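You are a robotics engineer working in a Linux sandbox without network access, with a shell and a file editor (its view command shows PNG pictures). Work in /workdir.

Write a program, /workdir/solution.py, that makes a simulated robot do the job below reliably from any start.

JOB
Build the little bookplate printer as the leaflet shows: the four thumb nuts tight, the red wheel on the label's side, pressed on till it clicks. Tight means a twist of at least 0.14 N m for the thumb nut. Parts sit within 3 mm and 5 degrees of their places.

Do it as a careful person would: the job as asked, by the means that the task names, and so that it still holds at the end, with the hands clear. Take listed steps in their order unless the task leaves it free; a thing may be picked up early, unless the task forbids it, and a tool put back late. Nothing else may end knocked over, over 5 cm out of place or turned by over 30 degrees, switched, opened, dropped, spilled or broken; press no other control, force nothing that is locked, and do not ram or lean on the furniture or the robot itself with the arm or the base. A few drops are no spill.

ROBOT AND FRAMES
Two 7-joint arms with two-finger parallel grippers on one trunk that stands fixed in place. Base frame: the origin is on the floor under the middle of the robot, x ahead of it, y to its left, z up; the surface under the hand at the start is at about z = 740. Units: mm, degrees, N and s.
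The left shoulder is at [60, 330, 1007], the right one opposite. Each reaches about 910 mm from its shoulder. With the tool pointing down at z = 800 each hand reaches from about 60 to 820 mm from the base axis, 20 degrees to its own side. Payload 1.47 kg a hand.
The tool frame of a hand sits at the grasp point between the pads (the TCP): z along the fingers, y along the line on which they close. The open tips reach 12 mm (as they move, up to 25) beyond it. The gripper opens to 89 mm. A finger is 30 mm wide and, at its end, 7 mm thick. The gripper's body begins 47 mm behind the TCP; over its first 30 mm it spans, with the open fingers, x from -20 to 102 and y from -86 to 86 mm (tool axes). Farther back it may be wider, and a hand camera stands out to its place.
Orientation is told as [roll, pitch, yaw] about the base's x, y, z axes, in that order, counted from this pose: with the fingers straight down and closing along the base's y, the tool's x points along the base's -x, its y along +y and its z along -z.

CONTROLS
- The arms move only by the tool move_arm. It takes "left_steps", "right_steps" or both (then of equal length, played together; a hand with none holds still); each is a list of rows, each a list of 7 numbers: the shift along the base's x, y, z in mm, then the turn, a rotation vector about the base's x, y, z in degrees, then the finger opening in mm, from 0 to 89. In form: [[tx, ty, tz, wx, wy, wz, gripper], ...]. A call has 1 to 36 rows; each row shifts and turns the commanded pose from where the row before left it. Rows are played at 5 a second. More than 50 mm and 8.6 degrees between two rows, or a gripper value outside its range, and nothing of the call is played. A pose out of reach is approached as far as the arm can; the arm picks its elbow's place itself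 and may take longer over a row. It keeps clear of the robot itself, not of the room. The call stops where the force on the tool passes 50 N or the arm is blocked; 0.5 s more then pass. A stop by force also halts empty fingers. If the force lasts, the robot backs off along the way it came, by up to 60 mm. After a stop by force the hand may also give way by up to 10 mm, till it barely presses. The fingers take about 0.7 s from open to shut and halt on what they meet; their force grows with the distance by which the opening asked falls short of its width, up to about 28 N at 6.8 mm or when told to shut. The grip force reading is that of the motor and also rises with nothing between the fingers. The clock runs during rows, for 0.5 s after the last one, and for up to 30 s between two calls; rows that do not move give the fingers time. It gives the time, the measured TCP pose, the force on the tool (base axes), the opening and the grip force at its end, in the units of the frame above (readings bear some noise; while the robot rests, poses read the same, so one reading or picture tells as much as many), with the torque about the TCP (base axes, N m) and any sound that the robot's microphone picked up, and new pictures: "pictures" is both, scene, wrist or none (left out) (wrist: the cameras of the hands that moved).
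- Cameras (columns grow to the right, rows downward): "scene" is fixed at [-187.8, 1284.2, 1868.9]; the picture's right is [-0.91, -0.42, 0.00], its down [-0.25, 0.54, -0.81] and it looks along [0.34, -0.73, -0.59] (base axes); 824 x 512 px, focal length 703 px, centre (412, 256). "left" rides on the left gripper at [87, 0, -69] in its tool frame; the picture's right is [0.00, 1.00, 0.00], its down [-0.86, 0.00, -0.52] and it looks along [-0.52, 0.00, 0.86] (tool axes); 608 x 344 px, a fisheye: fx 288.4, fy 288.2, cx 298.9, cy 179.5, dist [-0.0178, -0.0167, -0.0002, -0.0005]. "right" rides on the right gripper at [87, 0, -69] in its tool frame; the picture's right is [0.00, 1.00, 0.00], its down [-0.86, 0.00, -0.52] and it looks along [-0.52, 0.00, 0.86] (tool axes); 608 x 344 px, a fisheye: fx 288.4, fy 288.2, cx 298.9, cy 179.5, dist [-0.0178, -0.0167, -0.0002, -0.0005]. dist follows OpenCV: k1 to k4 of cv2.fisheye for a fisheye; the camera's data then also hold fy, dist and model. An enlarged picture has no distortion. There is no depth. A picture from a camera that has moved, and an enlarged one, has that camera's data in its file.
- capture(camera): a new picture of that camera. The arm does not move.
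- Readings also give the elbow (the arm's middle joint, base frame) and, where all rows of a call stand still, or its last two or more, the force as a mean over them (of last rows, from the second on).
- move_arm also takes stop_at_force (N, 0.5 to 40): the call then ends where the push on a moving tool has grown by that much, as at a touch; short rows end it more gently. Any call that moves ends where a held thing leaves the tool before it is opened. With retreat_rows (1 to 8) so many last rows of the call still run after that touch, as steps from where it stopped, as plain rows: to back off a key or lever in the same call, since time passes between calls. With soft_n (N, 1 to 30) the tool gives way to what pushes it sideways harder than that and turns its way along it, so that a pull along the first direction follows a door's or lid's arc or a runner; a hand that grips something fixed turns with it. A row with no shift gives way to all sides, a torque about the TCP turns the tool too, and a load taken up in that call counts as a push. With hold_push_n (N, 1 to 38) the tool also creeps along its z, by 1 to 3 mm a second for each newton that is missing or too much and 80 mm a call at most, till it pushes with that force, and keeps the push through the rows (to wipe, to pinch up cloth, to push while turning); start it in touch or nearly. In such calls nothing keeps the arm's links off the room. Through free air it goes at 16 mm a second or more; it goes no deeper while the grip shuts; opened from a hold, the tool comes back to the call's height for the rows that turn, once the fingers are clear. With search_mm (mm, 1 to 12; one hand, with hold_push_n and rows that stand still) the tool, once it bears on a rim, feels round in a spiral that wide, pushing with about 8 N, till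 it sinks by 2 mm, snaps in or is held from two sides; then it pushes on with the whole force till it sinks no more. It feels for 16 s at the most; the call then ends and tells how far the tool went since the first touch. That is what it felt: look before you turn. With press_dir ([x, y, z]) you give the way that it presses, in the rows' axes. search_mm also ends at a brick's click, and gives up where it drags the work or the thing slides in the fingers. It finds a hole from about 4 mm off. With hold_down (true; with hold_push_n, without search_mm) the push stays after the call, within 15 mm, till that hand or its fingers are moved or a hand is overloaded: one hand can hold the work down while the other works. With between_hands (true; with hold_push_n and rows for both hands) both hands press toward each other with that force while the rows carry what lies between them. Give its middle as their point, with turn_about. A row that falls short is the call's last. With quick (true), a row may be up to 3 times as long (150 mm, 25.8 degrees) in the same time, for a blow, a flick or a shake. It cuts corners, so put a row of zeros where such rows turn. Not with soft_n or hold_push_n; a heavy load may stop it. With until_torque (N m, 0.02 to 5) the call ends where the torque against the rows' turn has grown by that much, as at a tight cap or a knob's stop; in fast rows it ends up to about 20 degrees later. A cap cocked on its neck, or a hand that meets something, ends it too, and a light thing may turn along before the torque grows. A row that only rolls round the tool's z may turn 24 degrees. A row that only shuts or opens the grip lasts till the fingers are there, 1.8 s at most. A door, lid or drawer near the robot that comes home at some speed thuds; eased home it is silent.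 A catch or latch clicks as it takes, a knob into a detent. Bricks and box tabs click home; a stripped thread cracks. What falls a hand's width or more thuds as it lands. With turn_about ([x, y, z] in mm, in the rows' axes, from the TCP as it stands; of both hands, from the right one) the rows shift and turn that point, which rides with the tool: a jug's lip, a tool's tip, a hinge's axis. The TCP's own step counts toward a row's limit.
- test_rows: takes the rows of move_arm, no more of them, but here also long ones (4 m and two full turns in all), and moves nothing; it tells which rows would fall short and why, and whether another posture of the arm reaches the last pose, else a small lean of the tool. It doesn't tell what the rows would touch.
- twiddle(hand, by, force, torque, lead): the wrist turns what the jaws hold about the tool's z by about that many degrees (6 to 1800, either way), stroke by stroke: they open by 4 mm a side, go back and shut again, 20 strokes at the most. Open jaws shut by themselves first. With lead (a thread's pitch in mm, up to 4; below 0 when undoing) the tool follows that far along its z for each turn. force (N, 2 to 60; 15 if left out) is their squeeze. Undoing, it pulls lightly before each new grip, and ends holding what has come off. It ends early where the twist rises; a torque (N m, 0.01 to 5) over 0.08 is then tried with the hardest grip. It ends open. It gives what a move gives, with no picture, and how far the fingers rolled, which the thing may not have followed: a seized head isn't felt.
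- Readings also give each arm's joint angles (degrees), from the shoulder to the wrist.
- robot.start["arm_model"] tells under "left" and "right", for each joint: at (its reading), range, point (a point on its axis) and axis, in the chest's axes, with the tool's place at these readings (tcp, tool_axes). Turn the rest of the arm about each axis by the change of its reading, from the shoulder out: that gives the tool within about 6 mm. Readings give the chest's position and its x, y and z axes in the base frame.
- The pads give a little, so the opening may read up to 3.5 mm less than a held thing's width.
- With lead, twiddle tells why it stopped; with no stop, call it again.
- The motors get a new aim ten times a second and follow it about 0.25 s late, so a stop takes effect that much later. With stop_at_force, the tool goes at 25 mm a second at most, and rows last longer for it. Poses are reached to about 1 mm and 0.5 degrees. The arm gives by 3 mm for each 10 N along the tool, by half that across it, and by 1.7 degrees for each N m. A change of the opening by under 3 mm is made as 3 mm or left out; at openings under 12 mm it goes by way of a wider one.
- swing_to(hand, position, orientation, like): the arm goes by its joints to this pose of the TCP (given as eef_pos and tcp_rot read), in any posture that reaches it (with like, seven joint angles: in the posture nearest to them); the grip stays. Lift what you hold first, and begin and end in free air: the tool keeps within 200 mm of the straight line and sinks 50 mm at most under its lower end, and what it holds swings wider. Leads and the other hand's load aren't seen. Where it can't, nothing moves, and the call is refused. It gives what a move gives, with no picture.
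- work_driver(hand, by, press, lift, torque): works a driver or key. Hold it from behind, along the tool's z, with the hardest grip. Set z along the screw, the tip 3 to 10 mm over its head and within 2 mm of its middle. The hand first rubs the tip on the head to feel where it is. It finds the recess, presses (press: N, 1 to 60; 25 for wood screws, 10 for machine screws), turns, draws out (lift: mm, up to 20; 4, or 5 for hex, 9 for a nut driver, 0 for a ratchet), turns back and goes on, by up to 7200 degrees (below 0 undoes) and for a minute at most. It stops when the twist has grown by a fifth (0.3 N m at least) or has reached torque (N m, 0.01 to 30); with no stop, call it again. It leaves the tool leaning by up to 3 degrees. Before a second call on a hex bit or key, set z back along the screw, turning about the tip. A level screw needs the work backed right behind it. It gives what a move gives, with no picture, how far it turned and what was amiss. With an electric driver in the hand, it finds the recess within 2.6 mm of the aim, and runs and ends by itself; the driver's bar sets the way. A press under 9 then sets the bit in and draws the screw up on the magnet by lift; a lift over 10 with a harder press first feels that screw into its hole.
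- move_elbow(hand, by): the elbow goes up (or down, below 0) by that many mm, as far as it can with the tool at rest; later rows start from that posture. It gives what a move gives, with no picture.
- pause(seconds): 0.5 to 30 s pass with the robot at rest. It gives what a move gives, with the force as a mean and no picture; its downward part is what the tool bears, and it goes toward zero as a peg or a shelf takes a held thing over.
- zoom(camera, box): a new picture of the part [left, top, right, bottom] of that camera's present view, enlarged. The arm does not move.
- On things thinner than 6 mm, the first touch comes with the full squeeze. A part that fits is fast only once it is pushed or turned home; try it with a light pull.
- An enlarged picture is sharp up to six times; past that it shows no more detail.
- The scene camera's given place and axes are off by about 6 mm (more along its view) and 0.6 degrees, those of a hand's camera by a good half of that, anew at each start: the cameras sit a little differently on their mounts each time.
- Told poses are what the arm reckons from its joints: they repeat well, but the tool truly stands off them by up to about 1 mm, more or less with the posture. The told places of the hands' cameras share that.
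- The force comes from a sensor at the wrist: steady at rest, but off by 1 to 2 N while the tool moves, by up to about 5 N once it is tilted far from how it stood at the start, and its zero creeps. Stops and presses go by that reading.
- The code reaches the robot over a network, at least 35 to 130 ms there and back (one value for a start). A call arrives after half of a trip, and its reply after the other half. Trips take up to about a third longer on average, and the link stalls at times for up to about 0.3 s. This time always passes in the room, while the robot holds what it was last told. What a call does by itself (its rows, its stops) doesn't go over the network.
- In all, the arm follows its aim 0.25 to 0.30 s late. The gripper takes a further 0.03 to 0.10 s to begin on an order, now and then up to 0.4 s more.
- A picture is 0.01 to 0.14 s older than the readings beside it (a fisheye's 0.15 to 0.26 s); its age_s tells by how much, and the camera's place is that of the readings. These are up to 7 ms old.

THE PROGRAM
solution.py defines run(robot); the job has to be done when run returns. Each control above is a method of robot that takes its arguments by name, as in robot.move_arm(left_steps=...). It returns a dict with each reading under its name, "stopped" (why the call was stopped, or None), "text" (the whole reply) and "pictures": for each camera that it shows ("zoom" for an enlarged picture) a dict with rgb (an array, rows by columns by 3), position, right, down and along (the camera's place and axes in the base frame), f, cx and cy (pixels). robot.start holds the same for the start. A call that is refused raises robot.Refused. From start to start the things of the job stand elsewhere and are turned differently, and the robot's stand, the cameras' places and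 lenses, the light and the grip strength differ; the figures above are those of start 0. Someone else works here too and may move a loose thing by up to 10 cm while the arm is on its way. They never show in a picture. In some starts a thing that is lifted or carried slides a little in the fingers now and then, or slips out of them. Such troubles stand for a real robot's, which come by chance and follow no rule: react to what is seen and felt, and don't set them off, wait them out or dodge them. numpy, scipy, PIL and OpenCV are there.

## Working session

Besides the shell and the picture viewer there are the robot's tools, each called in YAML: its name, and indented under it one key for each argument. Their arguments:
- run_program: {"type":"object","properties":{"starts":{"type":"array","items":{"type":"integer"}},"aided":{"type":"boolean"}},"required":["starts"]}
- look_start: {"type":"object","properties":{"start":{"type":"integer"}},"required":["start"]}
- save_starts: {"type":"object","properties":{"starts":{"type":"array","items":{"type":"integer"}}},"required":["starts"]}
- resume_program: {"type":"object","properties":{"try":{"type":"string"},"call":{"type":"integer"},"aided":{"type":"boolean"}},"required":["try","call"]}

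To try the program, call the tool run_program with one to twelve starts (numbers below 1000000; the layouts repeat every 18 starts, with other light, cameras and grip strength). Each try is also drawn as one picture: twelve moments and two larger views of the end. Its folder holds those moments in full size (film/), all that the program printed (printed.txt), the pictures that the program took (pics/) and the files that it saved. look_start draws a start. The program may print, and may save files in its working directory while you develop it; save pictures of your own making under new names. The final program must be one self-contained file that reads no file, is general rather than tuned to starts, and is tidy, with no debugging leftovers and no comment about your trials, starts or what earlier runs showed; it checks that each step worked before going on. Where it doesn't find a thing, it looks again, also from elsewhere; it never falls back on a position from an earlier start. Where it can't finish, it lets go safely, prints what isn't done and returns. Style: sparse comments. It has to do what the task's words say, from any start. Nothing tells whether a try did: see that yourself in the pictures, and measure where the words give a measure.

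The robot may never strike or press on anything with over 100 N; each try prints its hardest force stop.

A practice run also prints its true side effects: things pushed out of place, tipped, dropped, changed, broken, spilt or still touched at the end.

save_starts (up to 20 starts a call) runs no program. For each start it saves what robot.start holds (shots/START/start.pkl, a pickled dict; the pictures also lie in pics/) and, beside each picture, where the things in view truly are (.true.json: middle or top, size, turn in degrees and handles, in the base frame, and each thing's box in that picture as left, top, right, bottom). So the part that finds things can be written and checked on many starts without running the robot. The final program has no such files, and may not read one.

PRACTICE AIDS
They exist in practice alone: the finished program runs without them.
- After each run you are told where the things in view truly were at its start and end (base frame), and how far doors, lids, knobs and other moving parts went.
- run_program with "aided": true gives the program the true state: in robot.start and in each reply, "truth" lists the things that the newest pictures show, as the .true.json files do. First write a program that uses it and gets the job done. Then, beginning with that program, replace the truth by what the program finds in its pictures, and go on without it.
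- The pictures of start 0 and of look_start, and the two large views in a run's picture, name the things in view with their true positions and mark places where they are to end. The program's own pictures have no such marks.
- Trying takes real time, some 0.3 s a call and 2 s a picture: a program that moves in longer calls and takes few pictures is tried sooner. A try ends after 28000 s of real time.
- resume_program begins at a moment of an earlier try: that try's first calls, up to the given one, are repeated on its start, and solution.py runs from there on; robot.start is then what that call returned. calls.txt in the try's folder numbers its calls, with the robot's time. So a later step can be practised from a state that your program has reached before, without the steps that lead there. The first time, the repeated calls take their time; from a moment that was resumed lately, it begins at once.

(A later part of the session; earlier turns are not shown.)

run_program:
  starts: [59,68,71,70,56,66]

```text
start 59: the program ran to its end; ended at 1150 s after 321 calls; force stops 0; side effects: none; picture: runs/030_start59/film.png
truly, at the start (base frame, mm): printer base middle [635.0, 40.0, 805.0], turned -90.0 degrees; lower bearing middle [685.0, 225.0, 760.0], turned -90.0 degrees; lower bearing middle [617.0, 421.0, 760.0], turned -19.0 degrees; side block middle [685.0, 345.0, 772.0], turned -90.0 degrees; side block middle [571.0, 178.0, 772.0], turned -16.0 degrees; bearing cap middle [620.0, 345.0, 757.0], turned -90.0 degrees; bearing cap middle [566.0, 299.0, 757.0], turned -57.0 degrees; short roller middle [650.0, -200.0, 767.0], turned -90.0 degrees; long roller middle [637.0, -125.0, 767.0], turned -90.0 degrees; bed plate middle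 [495.0, -220.0, 761.0], turned -90.0 degrees; felt pad middle [488.0, 40.0, 759.0], turned -90.0 degrees; thumb nut middle [521.0, 400.0, 755.0], turned -76.0 degrees; thumb nut middle [487.0, 223.0, 755.0], turned 150.0 degrees; thumb nut middle [460.0, 158.0, 755.0], turned 74.0 degrees; thumb nut middle [426.0, 267.0, 746.0], turned 91.0 degrees; hand wheel middle [583.0, -310.0, 763.0], turned -99.0 degrees
truly, at the end (base frame, mm): printer base middle [635.0, 40.0, 805.0], turned -90.0 degrees; lower bearing middle [592.0, 40.0, 774.0], turned -90.0 degrees; lower bearing middle [678.0, 40.0, 774.0], turned -90.0 degrees; side block middle [592.0, 41.0, 808.0], turned 90.0 degrees; side block middle [679.0, 40.0, 808.0], turned -90.0 degrees; bearing cap middle [592.0, 41.0, 839.0], turned 89.0 degrees; bearing cap middle [679.0, 40.0, 839.0], turned -90.0 degrees; short roller middle [637.0, 40.0, 784.0], turned -90.0 degrees; long roller middle [625.0, 41.0, 830.0], turned -90.0 degrees; bed plate middle [635.0, 40.0, 805.0], turned -90.0 degrees; felt pad middle [635.0, 40.0, 811.0], turned -90.0 degrees; thumb nut middle [678.0, 10.0, 854.0], turned -104.0 degrees; thumb nut middle [678.0, 70.0, 854.0], turned 144.0 degrees; thumb nut middle [592.0, 10.0, 854.0], turned 75.0 degrees; thumb nut middle [592.0, 70.0, 854.0], turned 78.0 degrees; hand wheel middle [560.0, 41.0, 830.0], turned -90.0 degrees
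The printer is built.

start 68: the program ran to its end; ended at 1314 s after 364 calls; force stops 0; side effects: none; picture: runs/030_start68/film.png
truly, at the start (base frame, mm): printer base middle [585.0, 40.0, 805.0], turned -90.0 degrees; lower bearing middle [535.0, 360.0, 760.0], turned 94.0 degrees; lower bearing middle [396.0, 391.0, 760.0], turned -86.0 degrees; side block middle [530.0, 268.0, 772.0], turned -44.0 degrees; side block middle [598.0, 299.0, 772.0], turned -80.0 degrees; bearing cap middle [574.0, 456.0, 757.0], turned -85.0 degrees; bearing cap middle [488.0, 151.0, 757.0], turned -86.0 degrees; short roller middle [600.0, -200.0, 767.0], turned -90.0 degrees; long roller middle [587.0, -125.0, 767.0], turned -90.0 degrees; bed plate middle [445.0, -220.0, 761.0], turned -90.0 degrees; felt pad middle [438.0, 40.0, 759.0], turned -90.0 degrees; thumb nut middle [635.0, 225.0, 755.0], turned -61.0 degrees; thumb nut middle [441.0, 167.0, 755.0], turned -76.0 degrees; thumb nut middle [374.0, 274.0, 746.0], turned -177.0 degrees; thumb nut middle [382.0, 196.0, 751.0], turned -65.0 degrees; hand wheel middle [617.0, -382.0, 763.0], turned 163.0 degrees
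truly, at the end (base frame, mm): printer base middle [585.0, 40.0, 805.0], turned -90.0 degrees; lower bearing middle [543.0, 41.0, 774.0], turned -90.0 degrees; lower bearing middle [629.0, 41.0, 774.0], turned 90.0 degrees; side block middle [629.0, 41.0, 808.0], turned -90.0 degrees; side block middle [542.0, 41.0, 808.0], turned -90.0 degrees; bearing cap middle [543.0, 41.0, 839.0], turned 90.0 degrees; bearing cap middle [629.0, 41.0, 839.0], turned -90.0 degrees; short roller middle [586.0, 41.0, 784.0], turned -90.0 degrees; long roller middle [576.0, 41.0, 830.0], turned -90.0 degrees; bed plate middle [586.0, 40.0, 805.0], turned -90.0 degrees; felt pad middle [586.0, 41.0, 811.0], turned -90.0 degrees; thumb nut middle [542.0, 10.0, 854.0], turned -8.0 degrees; thumb nut middle [628.0, 70.0, 854.0], turned -62.0 degrees; thumb nut middle [542.0, 70.0, 854.0], turned 36.0 degrees; thumb nut middle [628.0, 10.0, 854.0], turned -98.0 degrees; hand wheel middle [510.0, 42.0, 830.0], turned -90.0 degrees
The printer is built.

start 71: the program ran to its end; ended at 1458 s after 445 calls; force stops 0; side effects: none; picture: runs/030_start71/film.png
truly, at the start (base frame, mm): printer base middle [635.0, 90.0, 805.0], turned -90.0 degrees; lower bearing middle [685.0, 275.0, 760.0], turned -90.0 degrees; lower bearing middle [508.0, 423.0, 760.0], turned 163.0 degrees; side block middle [685.0, 395.0, 772.0], turned -90.0 degrees; side block middle [648.0, 300.0, 772.0], turned -90.0 degrees; bearing cap middle [621.0, 412.0, 757.0], turned -168.0 degrees; bearing cap middle [587.0, 309.0, 757.0], turned -95.0 degrees; short roller middle [650.0, -150.0, 767.0], turned -90.0 degrees; long roller middle [637.0, -75.0, 767.0], turned -90.0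 degrees; bed plate middle [495.0, -170.0, 761.0], turned -90.0 degrees; felt pad middle [488.0, 90.0, 759.0], turned -90.0 degrees; thumb nut middle [503.0, 310.0, 755.0], turned -140.0 degrees; thumb nut middle [429.0, 430.0, 748.0], turned -138.0 degrees; thumb nut middle [511.0, 476.0, 755.0], turned -4.0 degrees; thumb nut middle [443.0, 299.0, 755.0], turned 139.0 degrees; hand wheel middle [685.0, -308.0, 763.0], turned 84.0 degrees
truly, at the end (base frame, mm): printer base middle [635.0, 90.0, 805.0], turned -90.0 degrees; lower bearing middle [592.0, 90.0, 774.0], turned -90.0 degrees; lower bearing middle [679.0, 90.0, 774.0], turned 90.0 degrees; side block middle [593.0, 91.0, 808.0], turned 90.0 degrees; side block middle [679.0, 90.0, 808.0], turned 90.0 degrees; bearing cap middle [679.0, 90.0, 839.0], turned 90.0 degrees; bearing cap middle [593.0, 91.0, 839.0], turned 90.0 degrees; short roller middle [636.0, 91.0, 784.0], turned -90.0 degrees; long roller middle [626.0, 91.0, 830.0], turned -90.0 degrees; bed plate middle [636.0, 90.0, 805.0], turned -90.0 degrees; felt pad middle [636.0, 90.0, 811.0], turned -91.0 degrees; thumb nut middle [678.0, 60.0, 854.0], turned -91.0 degrees; thumb nut middle [592.0, 120.0, 854.0], turned -156.0 degrees; thumb nut middle [592.0, 60.0, 854.0], turned -61.0 degrees; thumb nut middle [678.0, 120.0, 854.0], turned 124.0 degrees; hand wheel middle [560.0, 91.0, 830.0], turned -90.0 degrees
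Trouble: the block slipped out of the fingers
Trouble: the nut slipped out of the fingers
Trouble: the fingers missed the nut
Trouble: the wheel slipped out of the fingers
The printer is built.

start 70: the program ran to its end; ended at 1228 s after 333 calls; force stops 0; side effects: none; picture: runs/030_start70/film.png
truly, at the start (base frame, mm): printer base middle [635.0, 90.0, 805.0], turned -90.0 degrees; lower bearing middle [554.0, 399.0, 760.0], turned 116.0 degrees; lower bearing middle [510.0, 228.0, 760.0], turned 93.0 degrees; side block middle [681.0, 493.0, 772.0], turned -100.0 degrees; side block middle [620.0, 275.0, 772.0], turned -90.0 degrees; bearing cap middle [683.0, 365.0, 757.0], turned -83.0 degrees; bearing cap middle [564.0, 247.0, 757.0], turned 54.0 degrees; short roller middle [650.0, -150.0, 767.0], turned -90.0 degrees; long roller middle [637.0, -75.0, 767.0], turned -90.0 degrees; bed plate middle [495.0, -170.0, 761.0], turned -90.0 degrees; felt pad middle [488.0, 90.0, 759.0], turned -90.0 degrees; thumb nut middle [578.0, 314.0, 755.0], turned 90.0 degrees; thumb nut middle [504.0, 519.0, 755.0], turned -68.0 degrees; thumb nut middle [528.0, 323.0, 755.0], turned 96.0 degrees; thumb nut middle [592.0, 475.0, 755.0], turned -168.0 degrees; hand wheel middle [600.0, -269.0, 763.0], turned 57.0 degrees
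truly, at the end (base frame, mm): printer base middle [635.0, 90.0, 805.0], turned -90.0 degrees; lower bearing middle [678.0, 90.0, 774.0], turned 90.0 degrees; lower bearing middle [593.0, 90.0, 774.0], turned 90.0 degrees; side block middle [593.0, 91.0, 808.0], turned 90.0 degrees; side block middle [679.0, 90.0, 808.0], turned -90.0 degrees; bearing cap middle [592.0, 91.0, 839.0], turned -90.0 degrees; bearing cap middle [679.0, 90.0, 839.0], turned -90.0 degrees; short roller middle [636.0, 90.0, 784.0], turned -90.0 degrees; long roller middle [626.0, 91.0, 830.0], turned -90.0 degrees; bed plate middle [635.0, 91.0, 805.0], turned -90.0 degrees; felt pad middle [635.0, 90.0, 811.0], turned -90.0 degrees; thumb nut middle [592.0, 60.0, 854.0], turned 60.0 degrees; thumb nut middle [678.0, 120.0, 854.0], turned -114.0 degrees; thumb nut middle [678.0, 60.0, 854.0], turned 82.0 degrees; thumb nut middle [592.0, 120.0, 854.0], turned 141.0 degrees; hand wheel middle [560.0, 91.0, 830.0], turned 90.0 degrees
The printer is built.

start 56: the program ran to its end; ended at 1377 s after 440 calls; force stops 0; side effects: none; picture: runs/030_start56/film.png
truly, at the start (base frame, mm): printer base middle [609.0, -57.0, 805.0], turned 105.0 degrees; lower bearing middle [653.0, 143.0, 760.0], turned -176.0 degrees; lower bearing middle [538.0, 137.0, 760.0], turned 74.0 degrees; side block middle [708.0, 279.0, 772.0], turned 95.0 degrees; side block middle [447.0, 346.0, 772.0], turned 74.0 degrees; bearing cap middle [557.0, 367.0, 756.0], turned -97.0 degrees; bearing cap middle [506.0, 371.0, 756.0], turned -86.0 degrees; short roller middle [650.0, -300.0, 767.0], turned -90.0 degrees; long roller middle [637.0, -225.0, 767.0], turned -90.0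 degrees; bed plate middle [495.0, -320.0, 761.0], turned -90.0 degrees; felt pad middle [488.0, -60.0, 759.0], turned -90.0 degrees; thumb nut middle [499.0, 218.0, 755.0], turned -74.0 degrees; thumb nut middle [432.0, 88.0, 751.0], turned -116.0 degrees; thumb nut middle [608.0, 354.0, 755.0], turned -38.0 degrees; thumb nut middle [658.0, 249.0, 755.0], turned 44.0 degrees; hand wheel middle [626.0, -445.0, 763.0], turned -92.0 degrees
truly, at the end (base frame, mm): printer base middle [596.0, -64.0, 805.0], turned 90.0 degrees; lower bearing middle [638.0, -64.0, 774.0], turned 90.0 degrees; lower bearing middle [553.0, -64.0, 774.0], turned 91.0 degrees; side block middle [639.0, -64.0, 808.0], turned 89.0 degrees; side block middle [552.0, -64.0, 808.0], turned -90.0 degrees; bearing cap middle [638.0, -64.0, 839.0], turned 90.0 degrees; bearing cap middle [552.0, -64.0, 839.0], turned 90.0 degrees; short roller middle [596.0, -64.0, 784.0], turned -90.0 degrees; long roller middle [606.0, -64.0, 830.0], turned 89.0 degrees; bed plate middle [595.0, -65.0, 805.0], turned 90.0 degrees; felt pad middle [596.0, -63.0, 811.0], turned -90.0 degrees; thumb nut middle [638.0, -34.0, 854.0], turned -97.0 degrees; thumb nut middle [639.0, -94.0, 854.0], turned 83.0 degrees; thumb nut middle [553.0, -94.0, 854.0], turned -68.0 degrees; thumb nut middle [552.0, -34.0, 854.0], turned 84.0 degrees; hand wheel middle [671.0, -65.0, 830.0], turned 89.0 degrees
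The printer is built.

start 66: the program ran to its end; ended at 1377 s after 441 calls; force stops 0; side effects: none; picture: runs/030_start66/film.png
truly, at the start (base frame, mm): printer base middle [685.0, 40.0, 805.0], turned -90.0 degrees; lower bearing middle [740.0, 283.0, 760.0], turned 108.0 degrees; lower bearing middle [725.0, 403.0, 760.0], turned 173.0 degrees; side block middle [519.0, 332.0, 772.0], turned 172.0 degrees; side block middle [571.0, 135.0, 772.0], turned 158.0 degrees; bearing cap middle [658.0, 394.0, 757.0], turned -94.0 degrees; bearing cap middle [528.0, 482.0, 754.0], turned 151.0 degrees; short roller middle [700.0, -200.0, 767.0], turned -90.0 degrees; long roller middle [687.0, -125.0, 767.0], turned -90.0 degrees; bed plate middle [545.0, -220.0, 761.0], turned -90.0 degrees; felt pad middle [538.0, 40.0, 759.0], turned -90.0 degrees; thumb nut middle [625.0, 280.0, 755.0], turned 16.0 degrees; thumb nut middle [629.0, 192.0, 755.0], turned 2.0 degrees; thumb nut middle [672.0, 242.0, 755.0], turned -124.0 degrees; thumb nut middle [540.0, 424.0, 755.0], turned 179.0 degrees; hand wheel middle [713.0, -263.0, 763.0], turned -168.0 degrees
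truly, at the end (base frame, mm): printer base middle [644.0, 50.0, 805.0], turned -90.0 degrees; lower bearing middle [687.0, 51.0, 774.0], turned -90.0 degrees; lower bearing middle [601.0, 50.0, 774.0], turned 91.0 degrees; side block middle [601.0, 50.0, 808.0], turned 90.0 degrees; side block middle [688.0, 51.0, 808.0], turned 90.0 degrees; bearing cap middle [688.0, 51.0, 839.0], turned 90.0 degrees; bearing cap middle [601.0, 50.0, 839.0], turned 90.0 degrees; short roller middle [646.0, 50.0, 784.0], turned -89.0 degrees; long roller middle [634.0, 51.0, 830.0], turned -90.0 degrees; bed plate middle [645.0, 50.0, 805.0], turned -90.0 degrees; felt pad middle [644.0, 51.0, 811.0], turned -90.0 degrees; thumb nut middle [687.0, 80.0, 854.0], turned 10.0 degrees; thumb nut middle [601.0, 80.0, 854.0], turned -83.0 degrees; thumb nut middle [601.0, 20.0, 854.0], turned -150.0 degrees; thumb nut middle [687.0, 20.0, 854.0], turned 121.0 degrees; hand wheel middle [569.0, 51.0, 830.0], turned 90.0 degrees
The printer is built.
```

run_program:
  starts: [1008,1009,1014,1017,1021,1023,2017,2019,2022,2032,3007,3009]

```text
start 1008: the program ran to its end; ended at 1292 s after 371 calls; force stops 0; side effects: none; picture: runs/031_start1008/film.png
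truly, at the start (base frame, mm): printer base middle [535.0, -60.0, 805.0], turned -90.0 degrees; lower bearing middle [535.0, 78.0, 760.0], turned -171.0 degrees; lower bearing middle [446.0, 288.0, 760.0], turned -40.0 degrees; side block middle [585.0, 245.0, 772.0], turned -90.0 degrees; side block middle [383.0, 89.0, 772.0], turned 55.0 degrees; bearing cap middle [398.0, 392.0, 748.0], turned -1.0 degrees; bearing cap middle [504.0, 150.0, 757.0], turned -45.0 degrees; short roller middle [550.0, -300.0, 767.0], turned -90.0 degrees; long roller middle [537.0, -225.0, 767.0], turned -90.0 degrees; bed plate middle [395.0, -320.0, 761.0], turned -90.0 degrees; felt pad middle [388.0, -60.0, 759.0], turned -90.0 degrees; thumb nut middle [441.0, 48.0, 755.0], turned -90.0 degrees; thumb nut middle [353.0, 168.0, 755.0], turned -169.0 degrees; thumb nut middle [332.0, 295.0, 750.0], turned -38.0 degrees; thumb nut middle [575.0, 338.0, 755.0], turned 65.0 degrees; hand wheel middle [600.0, -422.0, 763.0], turned 67.0 degrees
truly, at the end (base frame, mm): printer base middle [535.0, -60.0, 805.0], turned -90.0 degrees; lower bearing middle [578.0, -59.0, 774.0], turned 90.0 degrees; lower bearing middle [492.0, -59.0, 774.0], turned -90.0 degrees; side block middle [493.0, -60.0, 808.0], turned -90.0 degrees; side block middle [579.0, -60.0, 808.0], turned 90.0 degrees; bearing cap middle [491.0, -60.0, 839.0], turned -90.0 degrees; bearing cap middle [579.0, -60.0, 839.0], turned -90.0 degrees; short roller middle [536.0, -60.0, 784.0], turned -90.0 degrees; long roller middle [525.0, -60.0, 830.0], turned -90.0 degrees; bed plate middle [535.0, -60.0, 805.0], turned -90.0 degrees; felt pad middle [535.0, -60.0, 811.0], turned -90.0 degrees; thumb nut middle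 [492.0, -90.0, 854.0], turned -112.0 degrees; thumb nut middle [578.0, -30.0, 854.0], turned -170.0 degrees; thumb nut middle [492.0, -30.0, 854.0], turned -174.0 degrees; thumb nut middle [578.0, -90.0, 854.0], turned -114.0 degrees; hand wheel middle [460.0, -60.0, 830.0], turned 90.0 degrees
Trouble: the fingers missed the cap
The printer is built.

start 1009: the program ran to its end; ended at 1322 s after 367 calls; force stops 0; side effects: none; picture: runs/031_start1009/film.png
truly, at the start (base frame, mm): printer base middle [535.0, -60.0, 805.0], turned -90.0 degrees; lower bearing middle [585.0, 125.0, 760.0], turned -90.0 degrees; lower bearing middle [375.0, 49.0, 760.0], turned 177.0 degrees; side block middle [575.0, 285.0, 772.0], turned -170.0 degrees; side block middle [460.0, 91.0, 772.0], turned 0.0 degrees; bearing cap middle [371.0, 360.0, 757.0], turned 113.0 degrees; bearing cap middle [466.0, 204.0, 757.0], turned -50.0 degrees; short roller middle [550.0, -300.0, 767.0], turned -90.0 degrees; long roller middle [537.0, -225.0, 767.0], turned -90.0 degrees; bed plate middle [395.0, -320.0, 761.0], turned -90.0 degrees; felt pad middle [388.0, -60.0, 759.0], turned -90.0 degrees; thumb nut middle [593.0, 210.0, 755.0], turned 132.0 degrees; thumb nut middle [494.0, 341.0, 755.0], turned -135.0 degrees; thumb nut middle [428.0, 326.0, 755.0], turned 41.0 degrees; thumb nut middle [532.0, 202.0, 755.0], turned 116.0 degrees; hand wheel middle [565.0, -457.0, 763.0], turned 32.0 degrees
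truly, at the end (base frame, mm): printer base middle [535.0, -60.0, 805.0], turned -90.0 degrees; lower bearing middle [492.0, -59.0, 774.0], turned -91.0 degrees; lower bearing middle [578.0, -59.0, 774.0], turned 90.0 degrees; side block middle [492.0, -59.0, 808.0], turned 90.0 degrees; side block middle [579.0, -59.0, 808.0], turned -90.0 degrees; bearing cap middle [492.0, -59.0, 839.0], turned 90.0 degrees; bearing cap middle [579.0, -59.0, 839.0], turned -90.0 degrees; short roller middle [537.0, -59.0, 784.0], turned -90.0 degrees; long roller middle [525.0, -59.0, 830.0], turned -90.0 degrees; bed plate middle [535.0, -59.0, 805.0], turned -90.0 degrees; felt pad middle [536.0, -60.0, 811.0], turned -90.0 degrees; thumb nut middle [492.0, -30.0, 854.0], turned 161.0 degrees; thumb nut middle [492.0, -90.0, 854.0], turned -180.0 degrees; thumb nut middle [578.0, -30.0, 854.0], turned 10.0 degrees; thumb nut middle [578.0, -90.0, 854.0], turned 111.0 degrees; hand wheel middle [460.0, -59.0, 830.0], turned 90.0 degrees
Trouble: the fingers missed the nut
The printer is built.

start 1014: the program ran to its end; ended at 1309 s after 354 calls; force stops 0; side effects: none; picture: runs/031_start1014/film.png
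truly, at the start (base frame, mm): printer base middle [546.0, -89.0, 805.0], turned -90.0 degrees; lower bearing middle [634.0, 123.0, 760.0], turned -90.0 degrees; lower bearing middle [500.0, 281.0, 760.0], turned -113.0 degrees; side block middle [515.0, 362.0, 772.0], turned -163.0 degrees; side block middle [653.0, 221.0, 772.0], turned 93.0 degrees; bearing cap middle [627.0, 312.0, 757.0], turned -155.0 degrees; bearing cap middle [410.0, 81.0, 757.0], turned 36.0 degrees; short roller middle [600.0, -302.0, 767.0], turned -90.0 degrees; long roller middle [587.0, -227.0, 767.0], turned -90.0 degrees; bed plate middle [445.0, -323.0, 761.0], turned -90.0 degrees; felt pad middle [437.0, -63.0, 759.0], turned -90.0 degrees; thumb nut middle [422.0, 344.0, 755.0], turned -131.0 degrees; thumb nut middle [502.0, 193.0, 755.0], turned 5.0 degrees; thumb nut middle [515.0, 95.0, 755.0], turned -140.0 degrees; thumb nut middle [577.0, 49.0, 755.0], turned 53.0 degrees; hand wheel middle [591.0, -466.0, 763.0], turned 118.0 degrees
truly, at the end (base frame, mm): printer base middle [547.0, -89.0, 805.0], turned -90.0 degrees; lower bearing middle [503.0, -89.0, 774.0], turned -91.0 degrees; lower bearing middle [590.0, -90.0, 774.0], turned 89.0 degrees; side block middle [591.0, -90.0, 808.0], turned 90.0 degrees; side block middle [504.0, -89.0, 808.0], turned 90.0 degrees; bearing cap middle [504.0, -88.0, 839.0], turned 89.0 degrees; bearing cap middle [591.0, -90.0, 839.0], turned 90.0 degrees; short roller middle [549.0, -90.0, 784.0], turned -91.0 degrees; long roller middle [537.0, -89.0, 830.0], turned -91.0 degrees; bed plate middle [547.0, -89.0, 805.0], turned 90.0 degrees; felt pad middle [547.0, -89.0, 811.0], turned -91.0 degrees; thumb nut middle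 [590.0, -60.0, 854.0], turned -161.0 degrees; thumb nut middle [504.0, -59.0, 854.0], turned -24.0 degrees; thumb nut middle [504.0, -119.0, 854.0], turned -157.0 degrees; thumb nut middle [590.0, -120.0, 854.0], turned 7.0 degrees; hand wheel middle [472.0, -88.0, 830.0], turned -91.0 degrees
Trouble: the fingers missed the cap
The printer is built.

start 1017: the program did not end by itself; ended at 50 s after 38 calls; force stops 0; side effects: none; picture: runs/031_start1017/film.png
truly, at the start (base frame, mm): printer base middle [490.0, -35.0, 805.0], turned 89.0 degrees; lower bearing middle [442.0, 334.0, 760.0], turned 100.0 degrees; lower bearing middle [339.0, 410.0, 760.0], turned -34.0 degrees; side block middle [517.0, 387.0, 772.0], turned 73.0 degrees; side block middle [470.0, 175.0, 772.0], turned -90.0 degrees; bearing cap middle [357.0, 88.0, 757.0], turned 180.0 degrees; bearing cap middle [405.0, 175.0, 757.0], turned -90.0 degrees; short roller middle [500.0, -250.0, 767.0], turned -90.0 degrees; long roller middle [487.0, -175.0, 767.0], turned -90.0 degrees; bed plate middle [345.0, -270.0, 761.0], turned -90.0 degrees; felt pad middle [338.0, -10.0, 759.0], turned -90.0 degrees; thumb nut middle [414.0, 257.0, 755.0], turned 99.0 degrees; thumb nut middle [370.0, 270.0, 755.0], turned -21.0 degrees; thumb nut middle [355.0, 135.0, 755.0], turned -146.0 degrees; thumb nut middle [518.0, 175.0, 755.0], turned 23.0 degrees; hand wheel middle [527.0, -431.0, 763.0], turned 133.0 degrees
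truly, at the end (base frame, mm): printer base middle [490.0, -35.0, 805.0], turned 89.0 degrees; lower bearing middle [442.0, 334.0, 760.0], turned 100.0 degrees; lower bearing middle [339.0, 410.0, 760.0], turned -34.0 degrees; side block middle [517.0, 387.0, 772.0], turned 73.0 degrees; side block middle [470.0, 175.0, 772.0], turned -90.0 degrees; bearing cap middle [357.0, 88.0, 757.0], turned 180.0 degrees; bearing cap middle [405.0, 175.0, 757.0], turned -90.0 degrees; short roller middle [500.0, -250.0, 767.0], turned -90.0 degrees; long roller middle [487.0, -175.0, 767.0], turned -90.0 degrees; bed plate middle [345.0, -270.0, 761.0], turned -90.0 degrees; felt pad middle [338.0, -10.0, 759.0], turned -90.0 degrees; thumb nut middle [414.0, 257.0, 755.0], turned 99.0 degrees; thumb nut middle [370.0, 270.0, 755.0], turned -21.0 degrees; thumb nut middle [355.0, 135.0, 755.0], turned -146.0 degrees; thumb nut middle [518.0, 175.0, 755.0], turned 23.0 degrees; hand wheel middle [527.0, -431.0, 763.0], turned 133.0 degrees

start 1021: the program ran to its end; ended at 1344 s after 408 calls; force stops 0; side effects: none; picture: runs/031_start1021/film.png
truly, at the start (base frame, mm): printer base middle [585.0, 90.0, 805.0], turned -90.0 degrees; lower bearing middle [385.0, 443.0, 759.0], turned 116.0 degrees; lower bearing middle [530.0, 517.0, 760.0], turned 175.0 degrees; side block middle [571.0, 464.0, 772.0], turned -180.0 degrees; side block middle [462.0, 183.0, 772.0], turned 18.0 degrees; bearing cap middle [568.0, 341.0, 757.0], turned -5.0 degrees; bearing cap middle [459.0, 373.0, 757.0], turned 102.0 degrees; short roller middle [600.0, -150.0, 767.0], turned -90.0 degrees; long roller middle [587.0, -75.0, 767.0], turned -90.0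 degrees; bed plate middle [445.0, -170.0, 761.0], turned -90.0 degrees; felt pad middle [438.0, 90.0, 759.0], turned -90.0 degrees; thumb nut middle [403.0, 348.0, 755.0], turned -46.0 degrees; thumb nut middle [623.0, 412.0, 755.0], turned -131.0 degrees; thumb nut middle [428.0, 529.0, 748.0], turned -104.0 degrees; thumb nut middle [461.0, 289.0, 755.0], turned 125.0 degrees; hand wheel middle [665.0, -228.0, 763.0], turned 53.0 degrees
truly, at the end (base frame, mm): printer base middle [585.0, 90.0, 805.0], turned -90.0 degrees; lower bearing middle [543.0, 90.0, 774.0], turned 90.0 degrees; lower bearing middle [629.0, 90.0, 774.0], turned 90.0 degrees; side block middle [629.0, 90.0, 808.0], turned 90.0 degrees; side block middle [543.0, 91.0, 808.0], turned 90.0 degrees; bearing cap middle [629.0, 90.0, 839.0], turned -90.0 degrees; bearing cap middle [542.0, 91.0, 839.0], turned 90.0 degrees; short roller middle [585.0, 90.0, 784.0], turned -90.0 degrees; long roller middle [575.0, 91.0, 830.0], turned -90.0 degrees; bed plate middle [585.0, 90.0, 805.0], turned -90.0 degrees; felt pad middle [586.0, 89.0, 811.0], turned -91.0 degrees; thumb nut middle [628.0, 120.0, 854.0], turned -61.0 degrees; thumb nut middle [628.0, 60.0, 854.0], turned 63.0 degrees; thumb nut middle [542.0, 120.0, 854.0], turned -37.0 degrees; thumb nut middle [542.0, 60.0, 854.0], turned 84.0 degrees; hand wheel middle [510.0, 91.0, 830.0], turned 90.0 degrees
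Trouble: the bearing slipped out of the fingers
Trouble: the nut slipped out of the fingers
The printer is built.

start 1023: the program ran to its end; ended at 1583 s after 534 calls; force stops 0; side effects: none; picture: runs/031_start1023/film.png
truly, at the start (base frame, mm): printer base middle [685.0, -60.0, 805.0], turned -90.0 degrees; lower bearing middle [735.0, 125.0, 760.0], turned -90.0 degrees; lower bearing middle [621.0, 178.0, 760.0], turned -63.0 degrees; side block middle [712.0, 234.0, 772.0], turned -137.0 degrees; side block middle [670.0, 125.0, 772.0], turned -90.0 degrees; bearing cap middle [529.0, 258.0, 757.0], turned 86.0 degrees; bearing cap middle [628.0, 345.0, 757.0], turned -104.0 degrees; short roller middle [700.0, -300.0, 767.0], turned -90.0 degrees; long roller middle [687.0, -225.0, 767.0], turned -90.0 degrees; bed plate middle [545.0, -320.0, 761.0], turned -90.0 degrees; felt pad middle [538.0, -60.0, 759.0], turned -90.0 degrees; thumb nut middle [695.0, 344.0, 755.0], turned -19.0 degrees; thumb nut middle [525.0, 352.0, 755.0], turned -111.0 degrees; thumb nut middle [622.0, 104.0, 755.0], turned -3.0 degrees; thumb nut middle [577.0, 336.0, 755.0], turned 53.0 degrees; hand wheel middle [663.0, -399.0, 763.0], turned -44.0 degrees
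truly, at the end (base frame, mm): printer base middle [647.0, -75.0, 805.0], turned -89.0 degrees; lower bearing middle [603.0, -76.0, 774.0], turned -90.0 degrees; lower bearing middle [690.0, -74.0, 774.0], turned 91.0 degrees; side block middle [690.0, -74.0, 808.0], turned 91.0 degrees; side block middle [604.0, -75.0, 808.0], turned -89.0 degrees; bearing cap middle [690.0, -75.0, 839.0], turned 91.0 degrees; bearing cap middle [604.0, -75.0, 839.0], turned 90.0 degrees; short roller middle [647.0, -75.0, 784.0], turned -90.0 degrees; long roller middle [637.0, -75.0, 830.0], turned -89.0 degrees; bed plate middle [646.0, -74.0, 805.0], turned 91.0 degrees; felt pad middle [646.0, -76.0, 811.0], turned -89.0 degrees; thumb nut middle [690.0, -105.0, 854.0], turned 27.0 degrees; thumb nut middle [603.0, -46.0, 854.0], turned -141.0 degrees; thumb nut middle [689.0, -45.0, 854.0], turned -15.0 degrees; thumb nut middle [604.0, -106.0, 854.0], turned 29.0 degrees; hand wheel middle [571.0, -76.0, 830.0], turned 91.0 degrees
Trouble: the bearing slipped out of the fingers
Trouble: the fingers missed the bearing
Trouble: the fingers missed the felt
The printer is built.

start 2017: the program did not end by itself; ended at 59 s after 38 calls; force stops 0; side effects: none; picture: runs/031_start2017/film.png
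truly, at the start (base frame, mm): printer base middle [535.0, -60.0, 805.0], turned -90.0 degrees; lower bearing middle [585.0, 125.0, 760.0], turned -90.0 degrees; lower bearing middle [375.0, 49.0, 760.0], turned 177.0 degrees; side block middle [575.0, 285.0, 772.0], turned -170.0 degrees; side block middle [460.0, 91.0, 772.0], turned 0.0 degrees; bearing cap middle [371.0, 360.0, 757.0], turned 113.0 degrees; bearing cap middle [466.0, 204.0, 757.0], turned -50.0 degrees; short roller middle [550.0, -300.0, 767.0], turned -90.0 degrees; long roller middle [537.0, -225.0, 767.0], turned -90.0 degrees; bed plate middle [395.0, -320.0, 761.0], turned -90.0 degrees; felt pad middle [388.0, -60.0, 759.0], turned -90.0 degrees; thumb nut middle [593.0, 210.0, 755.0], turned 132.0 degrees; thumb nut middle [494.0, 341.0, 755.0], turned -135.0 degrees; thumb nut middle [428.0, 326.0, 755.0], turned 41.0 degrees; thumb nut middle [532.0, 202.0, 755.0], turned 116.0 degrees; hand wheel middle [565.0, -457.0, 763.0], turned 32.0 degrees
truly, at the end (base frame, mm): printer base middle [535.0, -60.0, 805.0], turned -90.0 degrees; lower bearing middle [585.0, 125.0, 760.0], turned -90.0 degrees; lower bearing middle [375.0, 49.0, 760.0], turned 177.0 degrees; side block middle [575.0, 285.0, 772.0], turned -170.0 degrees; side block middle [460.0, 91.0, 772.0], turned 0.0 degrees; bearing cap middle [371.0, 360.0, 757.0], turned 113.0 degrees; bearing cap middle [466.0, 204.0, 757.0], turned -50.0 degrees; short roller middle [550.0, -300.0, 767.0], turned -90.0 degrees; long roller middle [537.0, -225.0, 767.0], turned -90.0 degrees; bed plate middle [395.0, -320.0, 761.0], turned -90.0 degrees; felt pad middle [388.0, -60.0, 759.0], turned -90.0 degrees; thumb nut middle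 [593.0, 210.0, 755.0], turned 132.0 degrees; thumb nut middle [494.0, 341.0, 755.0], turned -135.0 degrees; thumb nut middle [428.0, 326.0, 755.0], turned 41.0 degrees; thumb nut middle [532.0, 202.0, 755.0], turned 116.0 degrees; hand wheel middle [565.0, -457.0, 763.0], turned 32.0 degrees

start 2019: the program ran to its end; ended at 1312 s after 364 calls; force stops 0; side effects: none; picture: runs/031_start2019/film.png
truly, at the start (base frame, mm): printer base middle [485.0, -10.0, 805.0], turned -90.0 degrees; lower bearing middle [335.0, 155.0, 760.0], turned -176.0 degrees; lower bearing middle [410.0, 418.0, 760.0], turned 160.0 degrees; side block middle [511.0, 371.0, 772.0], turned 16.0 degrees; side block middle [296.0, 247.0, 772.0], turned 94.0 degrees; bearing cap middle [413.0, 272.0, 757.0], turned -49.0 degrees; bearing cap middle [546.0, 255.0, 757.0], turned 80.0 degrees; short roller middle [500.0, -250.0, 767.0], turned -90.0 degrees; long roller middle [487.0, -175.0, 767.0], turned -90.0 degrees; bed plate middle [345.0, -270.0, 761.0], turned -90.0 degrees; felt pad middle [338.0, -10.0, 759.0], turned -90.0 degrees; thumb nut middle [406.0, 340.0, 755.0], turned -13.0 degrees; thumb nut middle [481.0, 221.0, 755.0], turned 127.0 degrees; thumb nut middle [303.0, 399.0, 755.0], turned 27.0 degrees; thumb nut middle [356.0, 113.0, 755.0], turned 38.0 degrees; hand wheel middle [505.0, -375.0, 763.0], turned -112.0 degrees
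truly, at the end (base frame, mm): printer base middle [485.0, -10.0, 805.0], turned -90.0 degrees; lower bearing middle [442.0, -9.0, 774.0], turned 89.0 degrees; lower bearing middle [528.0, -9.0, 774.0], turned 89.0 degrees; side block middle [443.0, -9.0, 808.0], turned -90.0 degrees; side block middle [529.0, -10.0, 808.0], turned 90.0 degrees; bearing cap middle [529.0, -10.0, 839.0], turned -90.0 degrees; bearing cap middle [442.0, -9.0, 839.0], turned 90.0 degrees; short roller middle [486.0, -10.0, 784.0], turned -90.0 degrees; long roller middle [475.0, -10.0, 830.0], turned -91.0 degrees; bed plate middle [485.0, -10.0, 805.0], turned -90.0 degrees; felt pad middle [485.0, -10.0, 811.0], turned -90.0 degrees; thumb nut middle [442.0, -40.0, 854.0], turned -59.0 degrees; thumb nut middle [528.0, -40.0, 854.0], turned 106.0 degrees; thumb nut middle [442.0, 20.0, 854.0], turned 52.0 degrees; thumb nut middle [528.0, 20.0, 854.0], turned 38.0 degrees; hand wheel middle [410.0, -9.0, 830.0], turned 89.0 degrees
Trouble: the fingers missed the nut
The printer is built.

start 2022: the program ran to its end; ended at 1349 s after 381 calls; force stops 0; side effects: none; picture: runs/031_start2022/film.png
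truly, at the start (base frame, mm): printer base middle [546.0, -89.0, 805.0], turned -90.0 degrees; lower bearing middle [634.0, 123.0, 760.0], turned -90.0 degrees; lower bearing middle [500.0, 281.0, 760.0], turned -113.0 degrees; side block middle [515.0, 362.0, 772.0], turned -163.0 degrees; side block middle [653.0, 221.0, 772.0], turned 93.0 degrees; bearing cap middle [627.0, 312.0, 757.0], turned -155.0 degrees; bearing cap middle [410.0, 81.0, 757.0], turned 36.0 degrees; short roller middle [600.0, -302.0, 767.0], turned -90.0 degrees; long roller middle [587.0, -227.0, 767.0], turned -90.0 degrees; bed plate middle [445.0, -323.0, 761.0], turned -90.0 degrees; felt pad middle [437.0, -63.0, 759.0], turned -90.0 degrees; thumb nut middle [422.0, 344.0, 755.0], turned -131.0 degrees; thumb nut middle [502.0, 193.0, 755.0], turned 5.0 degrees; thumb nut middle [515.0, 95.0, 755.0], turned -140.0 degrees; thumb nut middle [577.0, 49.0, 755.0], turned 53.0 degrees; hand wheel middle [591.0, -466.0, 763.0], turned 118.0 degrees
truly, at the end (base frame, mm): printer base middle [547.0, -89.0, 805.0], turned -90.0 degrees; lower bearing middle [504.0, -89.0, 774.0], turned -90.0 degrees; lower bearing middle [590.0, -90.0, 774.0], turned 89.0 degrees; side block middle [590.0, -90.0, 808.0], turned 90.0 degrees; side block middle [504.0, -89.0, 808.0], turned 89.0 degrees; bearing cap middle [504.0, -89.0, 839.0], turned 90.0 degrees; bearing cap middle [590.0, -89.0, 839.0], turned 90.0 degrees; short roller middle [547.0, -90.0, 784.0], turned -91.0 degrees; long roller middle [537.0, -89.0, 830.0], turned -91.0 degrees; bed plate middle [547.0, -89.0, 805.0], turned 90.0 degrees; felt pad middle [548.0, -90.0, 811.0], turned -91.0 degrees; thumb nut middle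 [590.0, -59.0, 854.0], turned -161.0 degrees; thumb nut middle [504.0, -59.0, 854.0], turned -24.0 degrees; thumb nut middle [504.0, -119.0, 854.0], turned -157.0 degrees; thumb nut middle [590.0, -119.0, 854.0], turned 7.0 degrees; hand wheel middle [472.0, -88.0, 830.0], turned -91.0 degrees
Trouble: the fingers missed the bearing
The printer is built.

start 2032: the program ran to its end; ended at 1336 s after 351 calls; force stops 0; side effects: none; picture: runs/031_start2032/film.png
truly, at the start (base frame, mm): printer base middle [635.0, 90.0, 805.0], turned -90.0 degrees; lower bearing middle [554.0, 399.0, 760.0], turned 116.0 degrees; lower bearing middle [510.0, 228.0, 760.0], turned 93.0 degrees; side block middle [681.0, 493.0, 772.0], turned -100.0 degrees; side block middle [620.0, 275.0, 772.0], turned -90.0 degrees; bearing cap middle [683.0, 365.0, 757.0], turned -83.0 degrees; bearing cap middle [564.0, 247.0, 757.0], turned 54.0 degrees; short roller middle [650.0, -150.0, 767.0], turned -90.0 degrees; long roller middle [637.0, -75.0, 767.0], turned -90.0 degrees; bed plate middle [495.0, -170.0, 761.0], turned -90.0 degrees; felt pad middle [488.0, 90.0, 759.0], turned -90.0 degrees; thumb nut middle [578.0, 314.0, 755.0], turned 90.0 degrees; thumb nut middle [504.0, 519.0, 755.0], turned -68.0 degrees; thumb nut middle [528.0, 323.0, 755.0], turned 96.0 degrees; thumb nut middle [592.0, 475.0, 755.0], turned -168.0 degrees; hand wheel middle [600.0, -269.0, 763.0], turned 57.0 degrees
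truly, at the end (base frame, mm): printer base middle [636.0, 90.0, 805.0], turned -90.0 degrees; lower bearing middle [679.0, 91.0, 774.0], turned 90.0 degrees; lower bearing middle [593.0, 91.0, 774.0], turned 90.0 degrees; side block middle [593.0, 91.0, 808.0], turned 89.0 degrees; side block middle [679.0, 90.0, 808.0], turned -90.0 degrees; bearing cap middle [593.0, 91.0, 839.0], turned -91.0 degrees; bearing cap middle [679.0, 91.0, 839.0], turned -90.0 degrees; short roller middle [636.0, 90.0, 784.0], turned -90.0 degrees; long roller middle [626.0, 91.0, 830.0], turned -90.0 degrees; bed plate middle [636.0, 89.0, 805.0], turned -90.0 degrees; felt pad middle [636.0, 90.0, 811.0], turned -90.0 degrees; thumb nut middle [593.0, 60.0, 854.0], turned 60.0 degrees; thumb nut middle [679.0, 120.0, 854.0], turned -114.0 degrees; thumb nut middle [679.0, 60.0, 854.0], turned 81.0 degrees; thumb nut middle [593.0, 120.0, 854.0], turned 142.0 degrees; hand wheel middle [561.0, 91.0, 830.0], turned 90.0 degrees
Trouble: the fingers missed the cap
The printer is built.

start 3007: the program did not end by itself; ended at 50 s after 38 calls; force stops 0; side effects: none; picture: runs/031_start3007/film.png
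truly, at the start (base frame, mm): printer base middle [535.0, -60.0, 805.0], turned -90.0 degrees; lower bearing middle [585.0, 125.0, 760.0], turned -90.0 degrees; lower bearing middle [375.0, 49.0, 760.0], turned 177.0 degrees; side block middle [575.0, 285.0, 772.0], turned -170.0 degrees; side block middle [460.0, 91.0, 772.0], turned 0.0 degrees; bearing cap middle [371.0, 360.0, 757.0], turned 113.0 degrees; bearing cap middle [466.0, 204.0, 757.0], turned -50.0 degrees; short roller middle [550.0, -300.0, 767.0], turned -90.0 degrees; long roller middle [537.0, -225.0, 767.0], turned -90.0 degrees; bed plate middle [395.0, -320.0, 761.0], turned -90.0 degrees; felt pad middle [388.0, -60.0, 759.0], turned -90.0 degrees; thumb nut middle [593.0, 210.0, 755.0], turned 132.0 degrees; thumb nut middle [494.0, 341.0, 755.0], turned -135.0 degrees; thumb nut middle [428.0, 326.0, 755.0], turned 41.0 degrees; thumb nut middle [532.0, 202.0, 755.0], turned 116.0 degrees; hand wheel middle [565.0, -457.0, 763.0], turned 32.0 degrees
truly, at the end (base frame, mm): printer base middle [535.0, -60.0, 805.0], turned -90.0 degrees; lower bearing middle [585.0, 125.0, 760.0], turned -90.0 degrees; lower bearing middle [375.0, 49.0, 760.0], turned 177.0 degrees; side block middle [575.0, 285.0, 772.0], turned -170.0 degrees; side block middle [460.0, 91.0, 772.0], turned 0.0 degrees; bearing cap middle [371.0, 360.0, 757.0], turned 113.0 degrees; bearing cap middle [466.0, 204.0, 757.0], turned -50.0 degrees; short roller middle [550.0, -300.0, 767.0], turned -90.0 degrees; long roller middle [537.0, -225.0, 767.0], turned -90.0 degrees; bed plate middle [395.0, -320.0, 761.0], turned -90.0 degrees; felt pad middle [388.0, -60.0, 759.0], turned -90.0 degrees; thumb nut middle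 [593.0, 210.0, 755.0], turned 132.0 degrees; thumb nut middle [494.0, 341.0, 755.0], turned -135.0 degrees; thumb nut middle [428.0, 326.0, 755.0], turned 41.0 degrees; thumb nut middle [532.0, 202.0, 755.0], turned 116.0 degrees; hand wheel middle [565.0, -457.0, 763.0], turned 32.0 degrees

start 3009: the program did not end by itself; ended at 49 s after 38 calls; force stops 0; side effects: none; picture: runs/031_start3009/film.png
truly, at the start (base frame, mm): printer base middle [485.0, -10.0, 805.0], turned -90.0 degrees; lower bearing middle [335.0, 155.0, 760.0], turned -176.0 degrees; lower bearing middle [410.0, 418.0, 760.0], turned 160.0 degrees; side block middle [511.0, 371.0, 772.0], turned 16.0 degrees; side block middle [296.0, 247.0, 772.0], turned 94.0 degrees; bearing cap middle [413.0, 272.0, 757.0], turned -49.0 degrees; bearing cap middle [546.0, 255.0, 757.0], turned 80.0 degrees; short roller middle [500.0, -250.0, 767.0], turned -90.0 degrees; long roller middle [487.0, -175.0, 767.0], turned -90.0 degrees; bed plate middle [345.0, -270.0, 761.0], turned -90.0 degrees; felt pad middle [338.0, -10.0, 759.0], turned -90.0 degrees; thumb nut middle [406.0, 340.0, 755.0], turned -13.0 degrees; thumb nut middle [481.0, 221.0, 755.0], turned 127.0 degrees; thumb nut middle [303.0, 399.0, 755.0], turned 27.0 degrees; thumb nut middle [356.0, 113.0, 755.0], turned 38.0 degrees; hand wheel middle [505.0, -375.0, 763.0], turned -112.0 degrees
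truly, at the end (base frame, mm): printer base middle [485.0, -10.0, 805.0], turned -90.0 degrees; lower bearing middle [335.0, 155.0, 760.0], turned -176.0 degrees; lower bearing middle [410.0, 418.0, 760.0], turned 160.0 degrees; side block middle [511.0, 371.0, 772.0], turned 16.0 degrees; side block middle [296.0, 247.0, 772.0], turned 94.0 degrees; bearing cap middle [413.0, 272.0, 757.0], turned -49.0 degrees; bearing cap middle [546.0, 255.0, 757.0], turned 80.0 degrees; short roller middle [500.0, -250.0, 767.0], turned -90.0 degrees; long roller middle [487.0, -175.0, 767.0], turned -90.0 degrees; bed plate middle [345.0, -270.0, 761.0], turned -90.0 degrees; felt pad middle [338.0, -10.0, 759.0], turned -90.0 degrees; thumb nut middle [406.0, 340.0, 755.0], turned -13.0 degrees; thumb nut middle [481.0, 221.0, 755.0], turned 127.0 degrees; thumb nut middle [303.0, 399.0, 755.0], turned 27.0 degrees; thumb nut middle [356.0, 113.0, 755.0], turned 38.0 degrees; hand wheel middle [505.0, -375.0, 763.0], turned -112.0 degrees
```

```bash
cd /workdir; for s in 1017 2017 3007 3009; do echo "== $s"; ls runs/031_start$s | tr '\n' ' '; cat runs/031_start$s/printed.txt | tail -20; tail -3 runs/031_start$s/calls.txt; tail -4 runs/031_start$s/log.txt | cut -c1-200; ls -la --time-style=full-iso runs/031_start$s/log.txt runs/031_start$s/v/001.png runs/031_start$s/film.png; done; free -m; nproc; cat /sys/fs/cgroup/memory.max /sys/fs/cgroup/memory.events 2>/dev/null; df -h /workdir
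```

```text
== 1017
calls.txt film film.png log.txt pics printed.txt solution.py v 36 47.3 s zoom
37 49.8 s move_arm
38 49.8 s zoom
mat [(array([431.,  -4.]), np.float64(1.1)), (array([438.,  -5.]), np.float64(0.84)), (array([430., 259.]), np.float64(0.79)), (array([404.,  -9.]), np.float64(0.76)), (array([431., 150.]), np.float64
behind -550 -540
behind -270 170
behind 210 520
-rw-r--r-- 1 agent agent 1485895 1970-01-01 00:00:00.000000000 +0000 runs/031_start1017/film.png
-rw-r--r-- 1 agent agent    5309 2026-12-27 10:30:12.230499533 +0000 runs/031_start1017/log.txt
-rw-r--r-- 1 agent agent  470259 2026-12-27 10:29:25.215250758 +0000 runs/031_start1017/v/001.png
== 2017
calls.txt film film.png log.txt pics printed.txt solution.py v 36 56.1 s zoom
37 58.6 s move_arm
38 58.7 s zoom
  view 11 left [ 530.8  253.3 1003.9] 88.8
travel left [ 432.15  372.83 1003.72] cost 0 top 1004
    58.6 l [ 432.2  372.2 1003.5] yaw 89.8 [ 0.  12.1] F [ 0.2  0.  -0.1] M [-0.01  0.01 -0.01] gap 88.8 q [  10  -19  -20  129    6   71 -102] 
  view 12 left [ 432.2  372.2 1003.5] 88.8
-rw-r--r-- 1 agent agent 1622190 1970-01-01 00:00:00.000000000 +0000 runs/031_start2017/film.png
-rw-r--r-- 1 agent agent    4920 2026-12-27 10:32:15.179123683 +0000 runs/031_start2017/log.txt
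-rw-r--r-- 1 agent agent  467872 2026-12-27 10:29:58.786498890 +0000 runs/031_start2017/v/001.png
== 3007
calls.txt film film.png log.txt pics printed.txt solution.py v 36 47.8 s zoom
37 50.3 s move_arm
38 50.4 s zoom
mat [(array([480., -57.]), np.float64(1.1)), (array([486., -62.]), np.float64(0.94)), (array([454., -62.]), np.float64(0.82)), (array([481., -78.]), np.float64(0.78)), (array([510., -58.]), np.float64
behind -270 170
behind 210 520
behind 540 550
-rw-r--r-- 1 agent agent 1425464 1970-01-01 00:00:00.000000000 +0000 runs/031_start3007/film.png
-rw-r--r-- 1 agent agent    5274 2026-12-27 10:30:12.134499528 +0000 runs/031_start3007/log.txt
-rw-r--r-- 1 agent agent  498465 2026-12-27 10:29:24.562497254 +0000 runs/031_start3007/v/001.png
== 3009
calls.txt film film.png log.txt pics printed.txt solution.py v 36 46.8 s zoom
37 49.2 s move_arm
38 49.2 s zoom
mat [(array([431.,  -7.]), np.float64(1.11)), (array([431., -19.]), np.float64(0.94)), (array([430.,   7.]), np.float64(0.84)), (array([425.,  -3.]), np.float64(0.82)), (array([438., -18.]), np.float6
behind -270 170
behind 210 520
behind 540 550
-rw-r--r-- 1 agent agent 1455591 1970-01-01 00:00:00.000000000 +0000 runs/031_start3009/film.png
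-rw-r--r-- 1 agent agent    5293 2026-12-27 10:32:16.186505459 +0000 runs/031_start3009/log.txt
-rw-r--r-- 1 agent agent  569839 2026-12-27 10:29:40.982498039 +0000 runs/031_start3009/v/001.png
               total        used        free      shared  buff/cache   available
Mem:            3984         374        3011          13         835        3610
Swap:              0           0           0
2
Filesystem      Size  Used Avail Use% Mounted on
/dev/vda        252G  6.6G   75G   9% /
```

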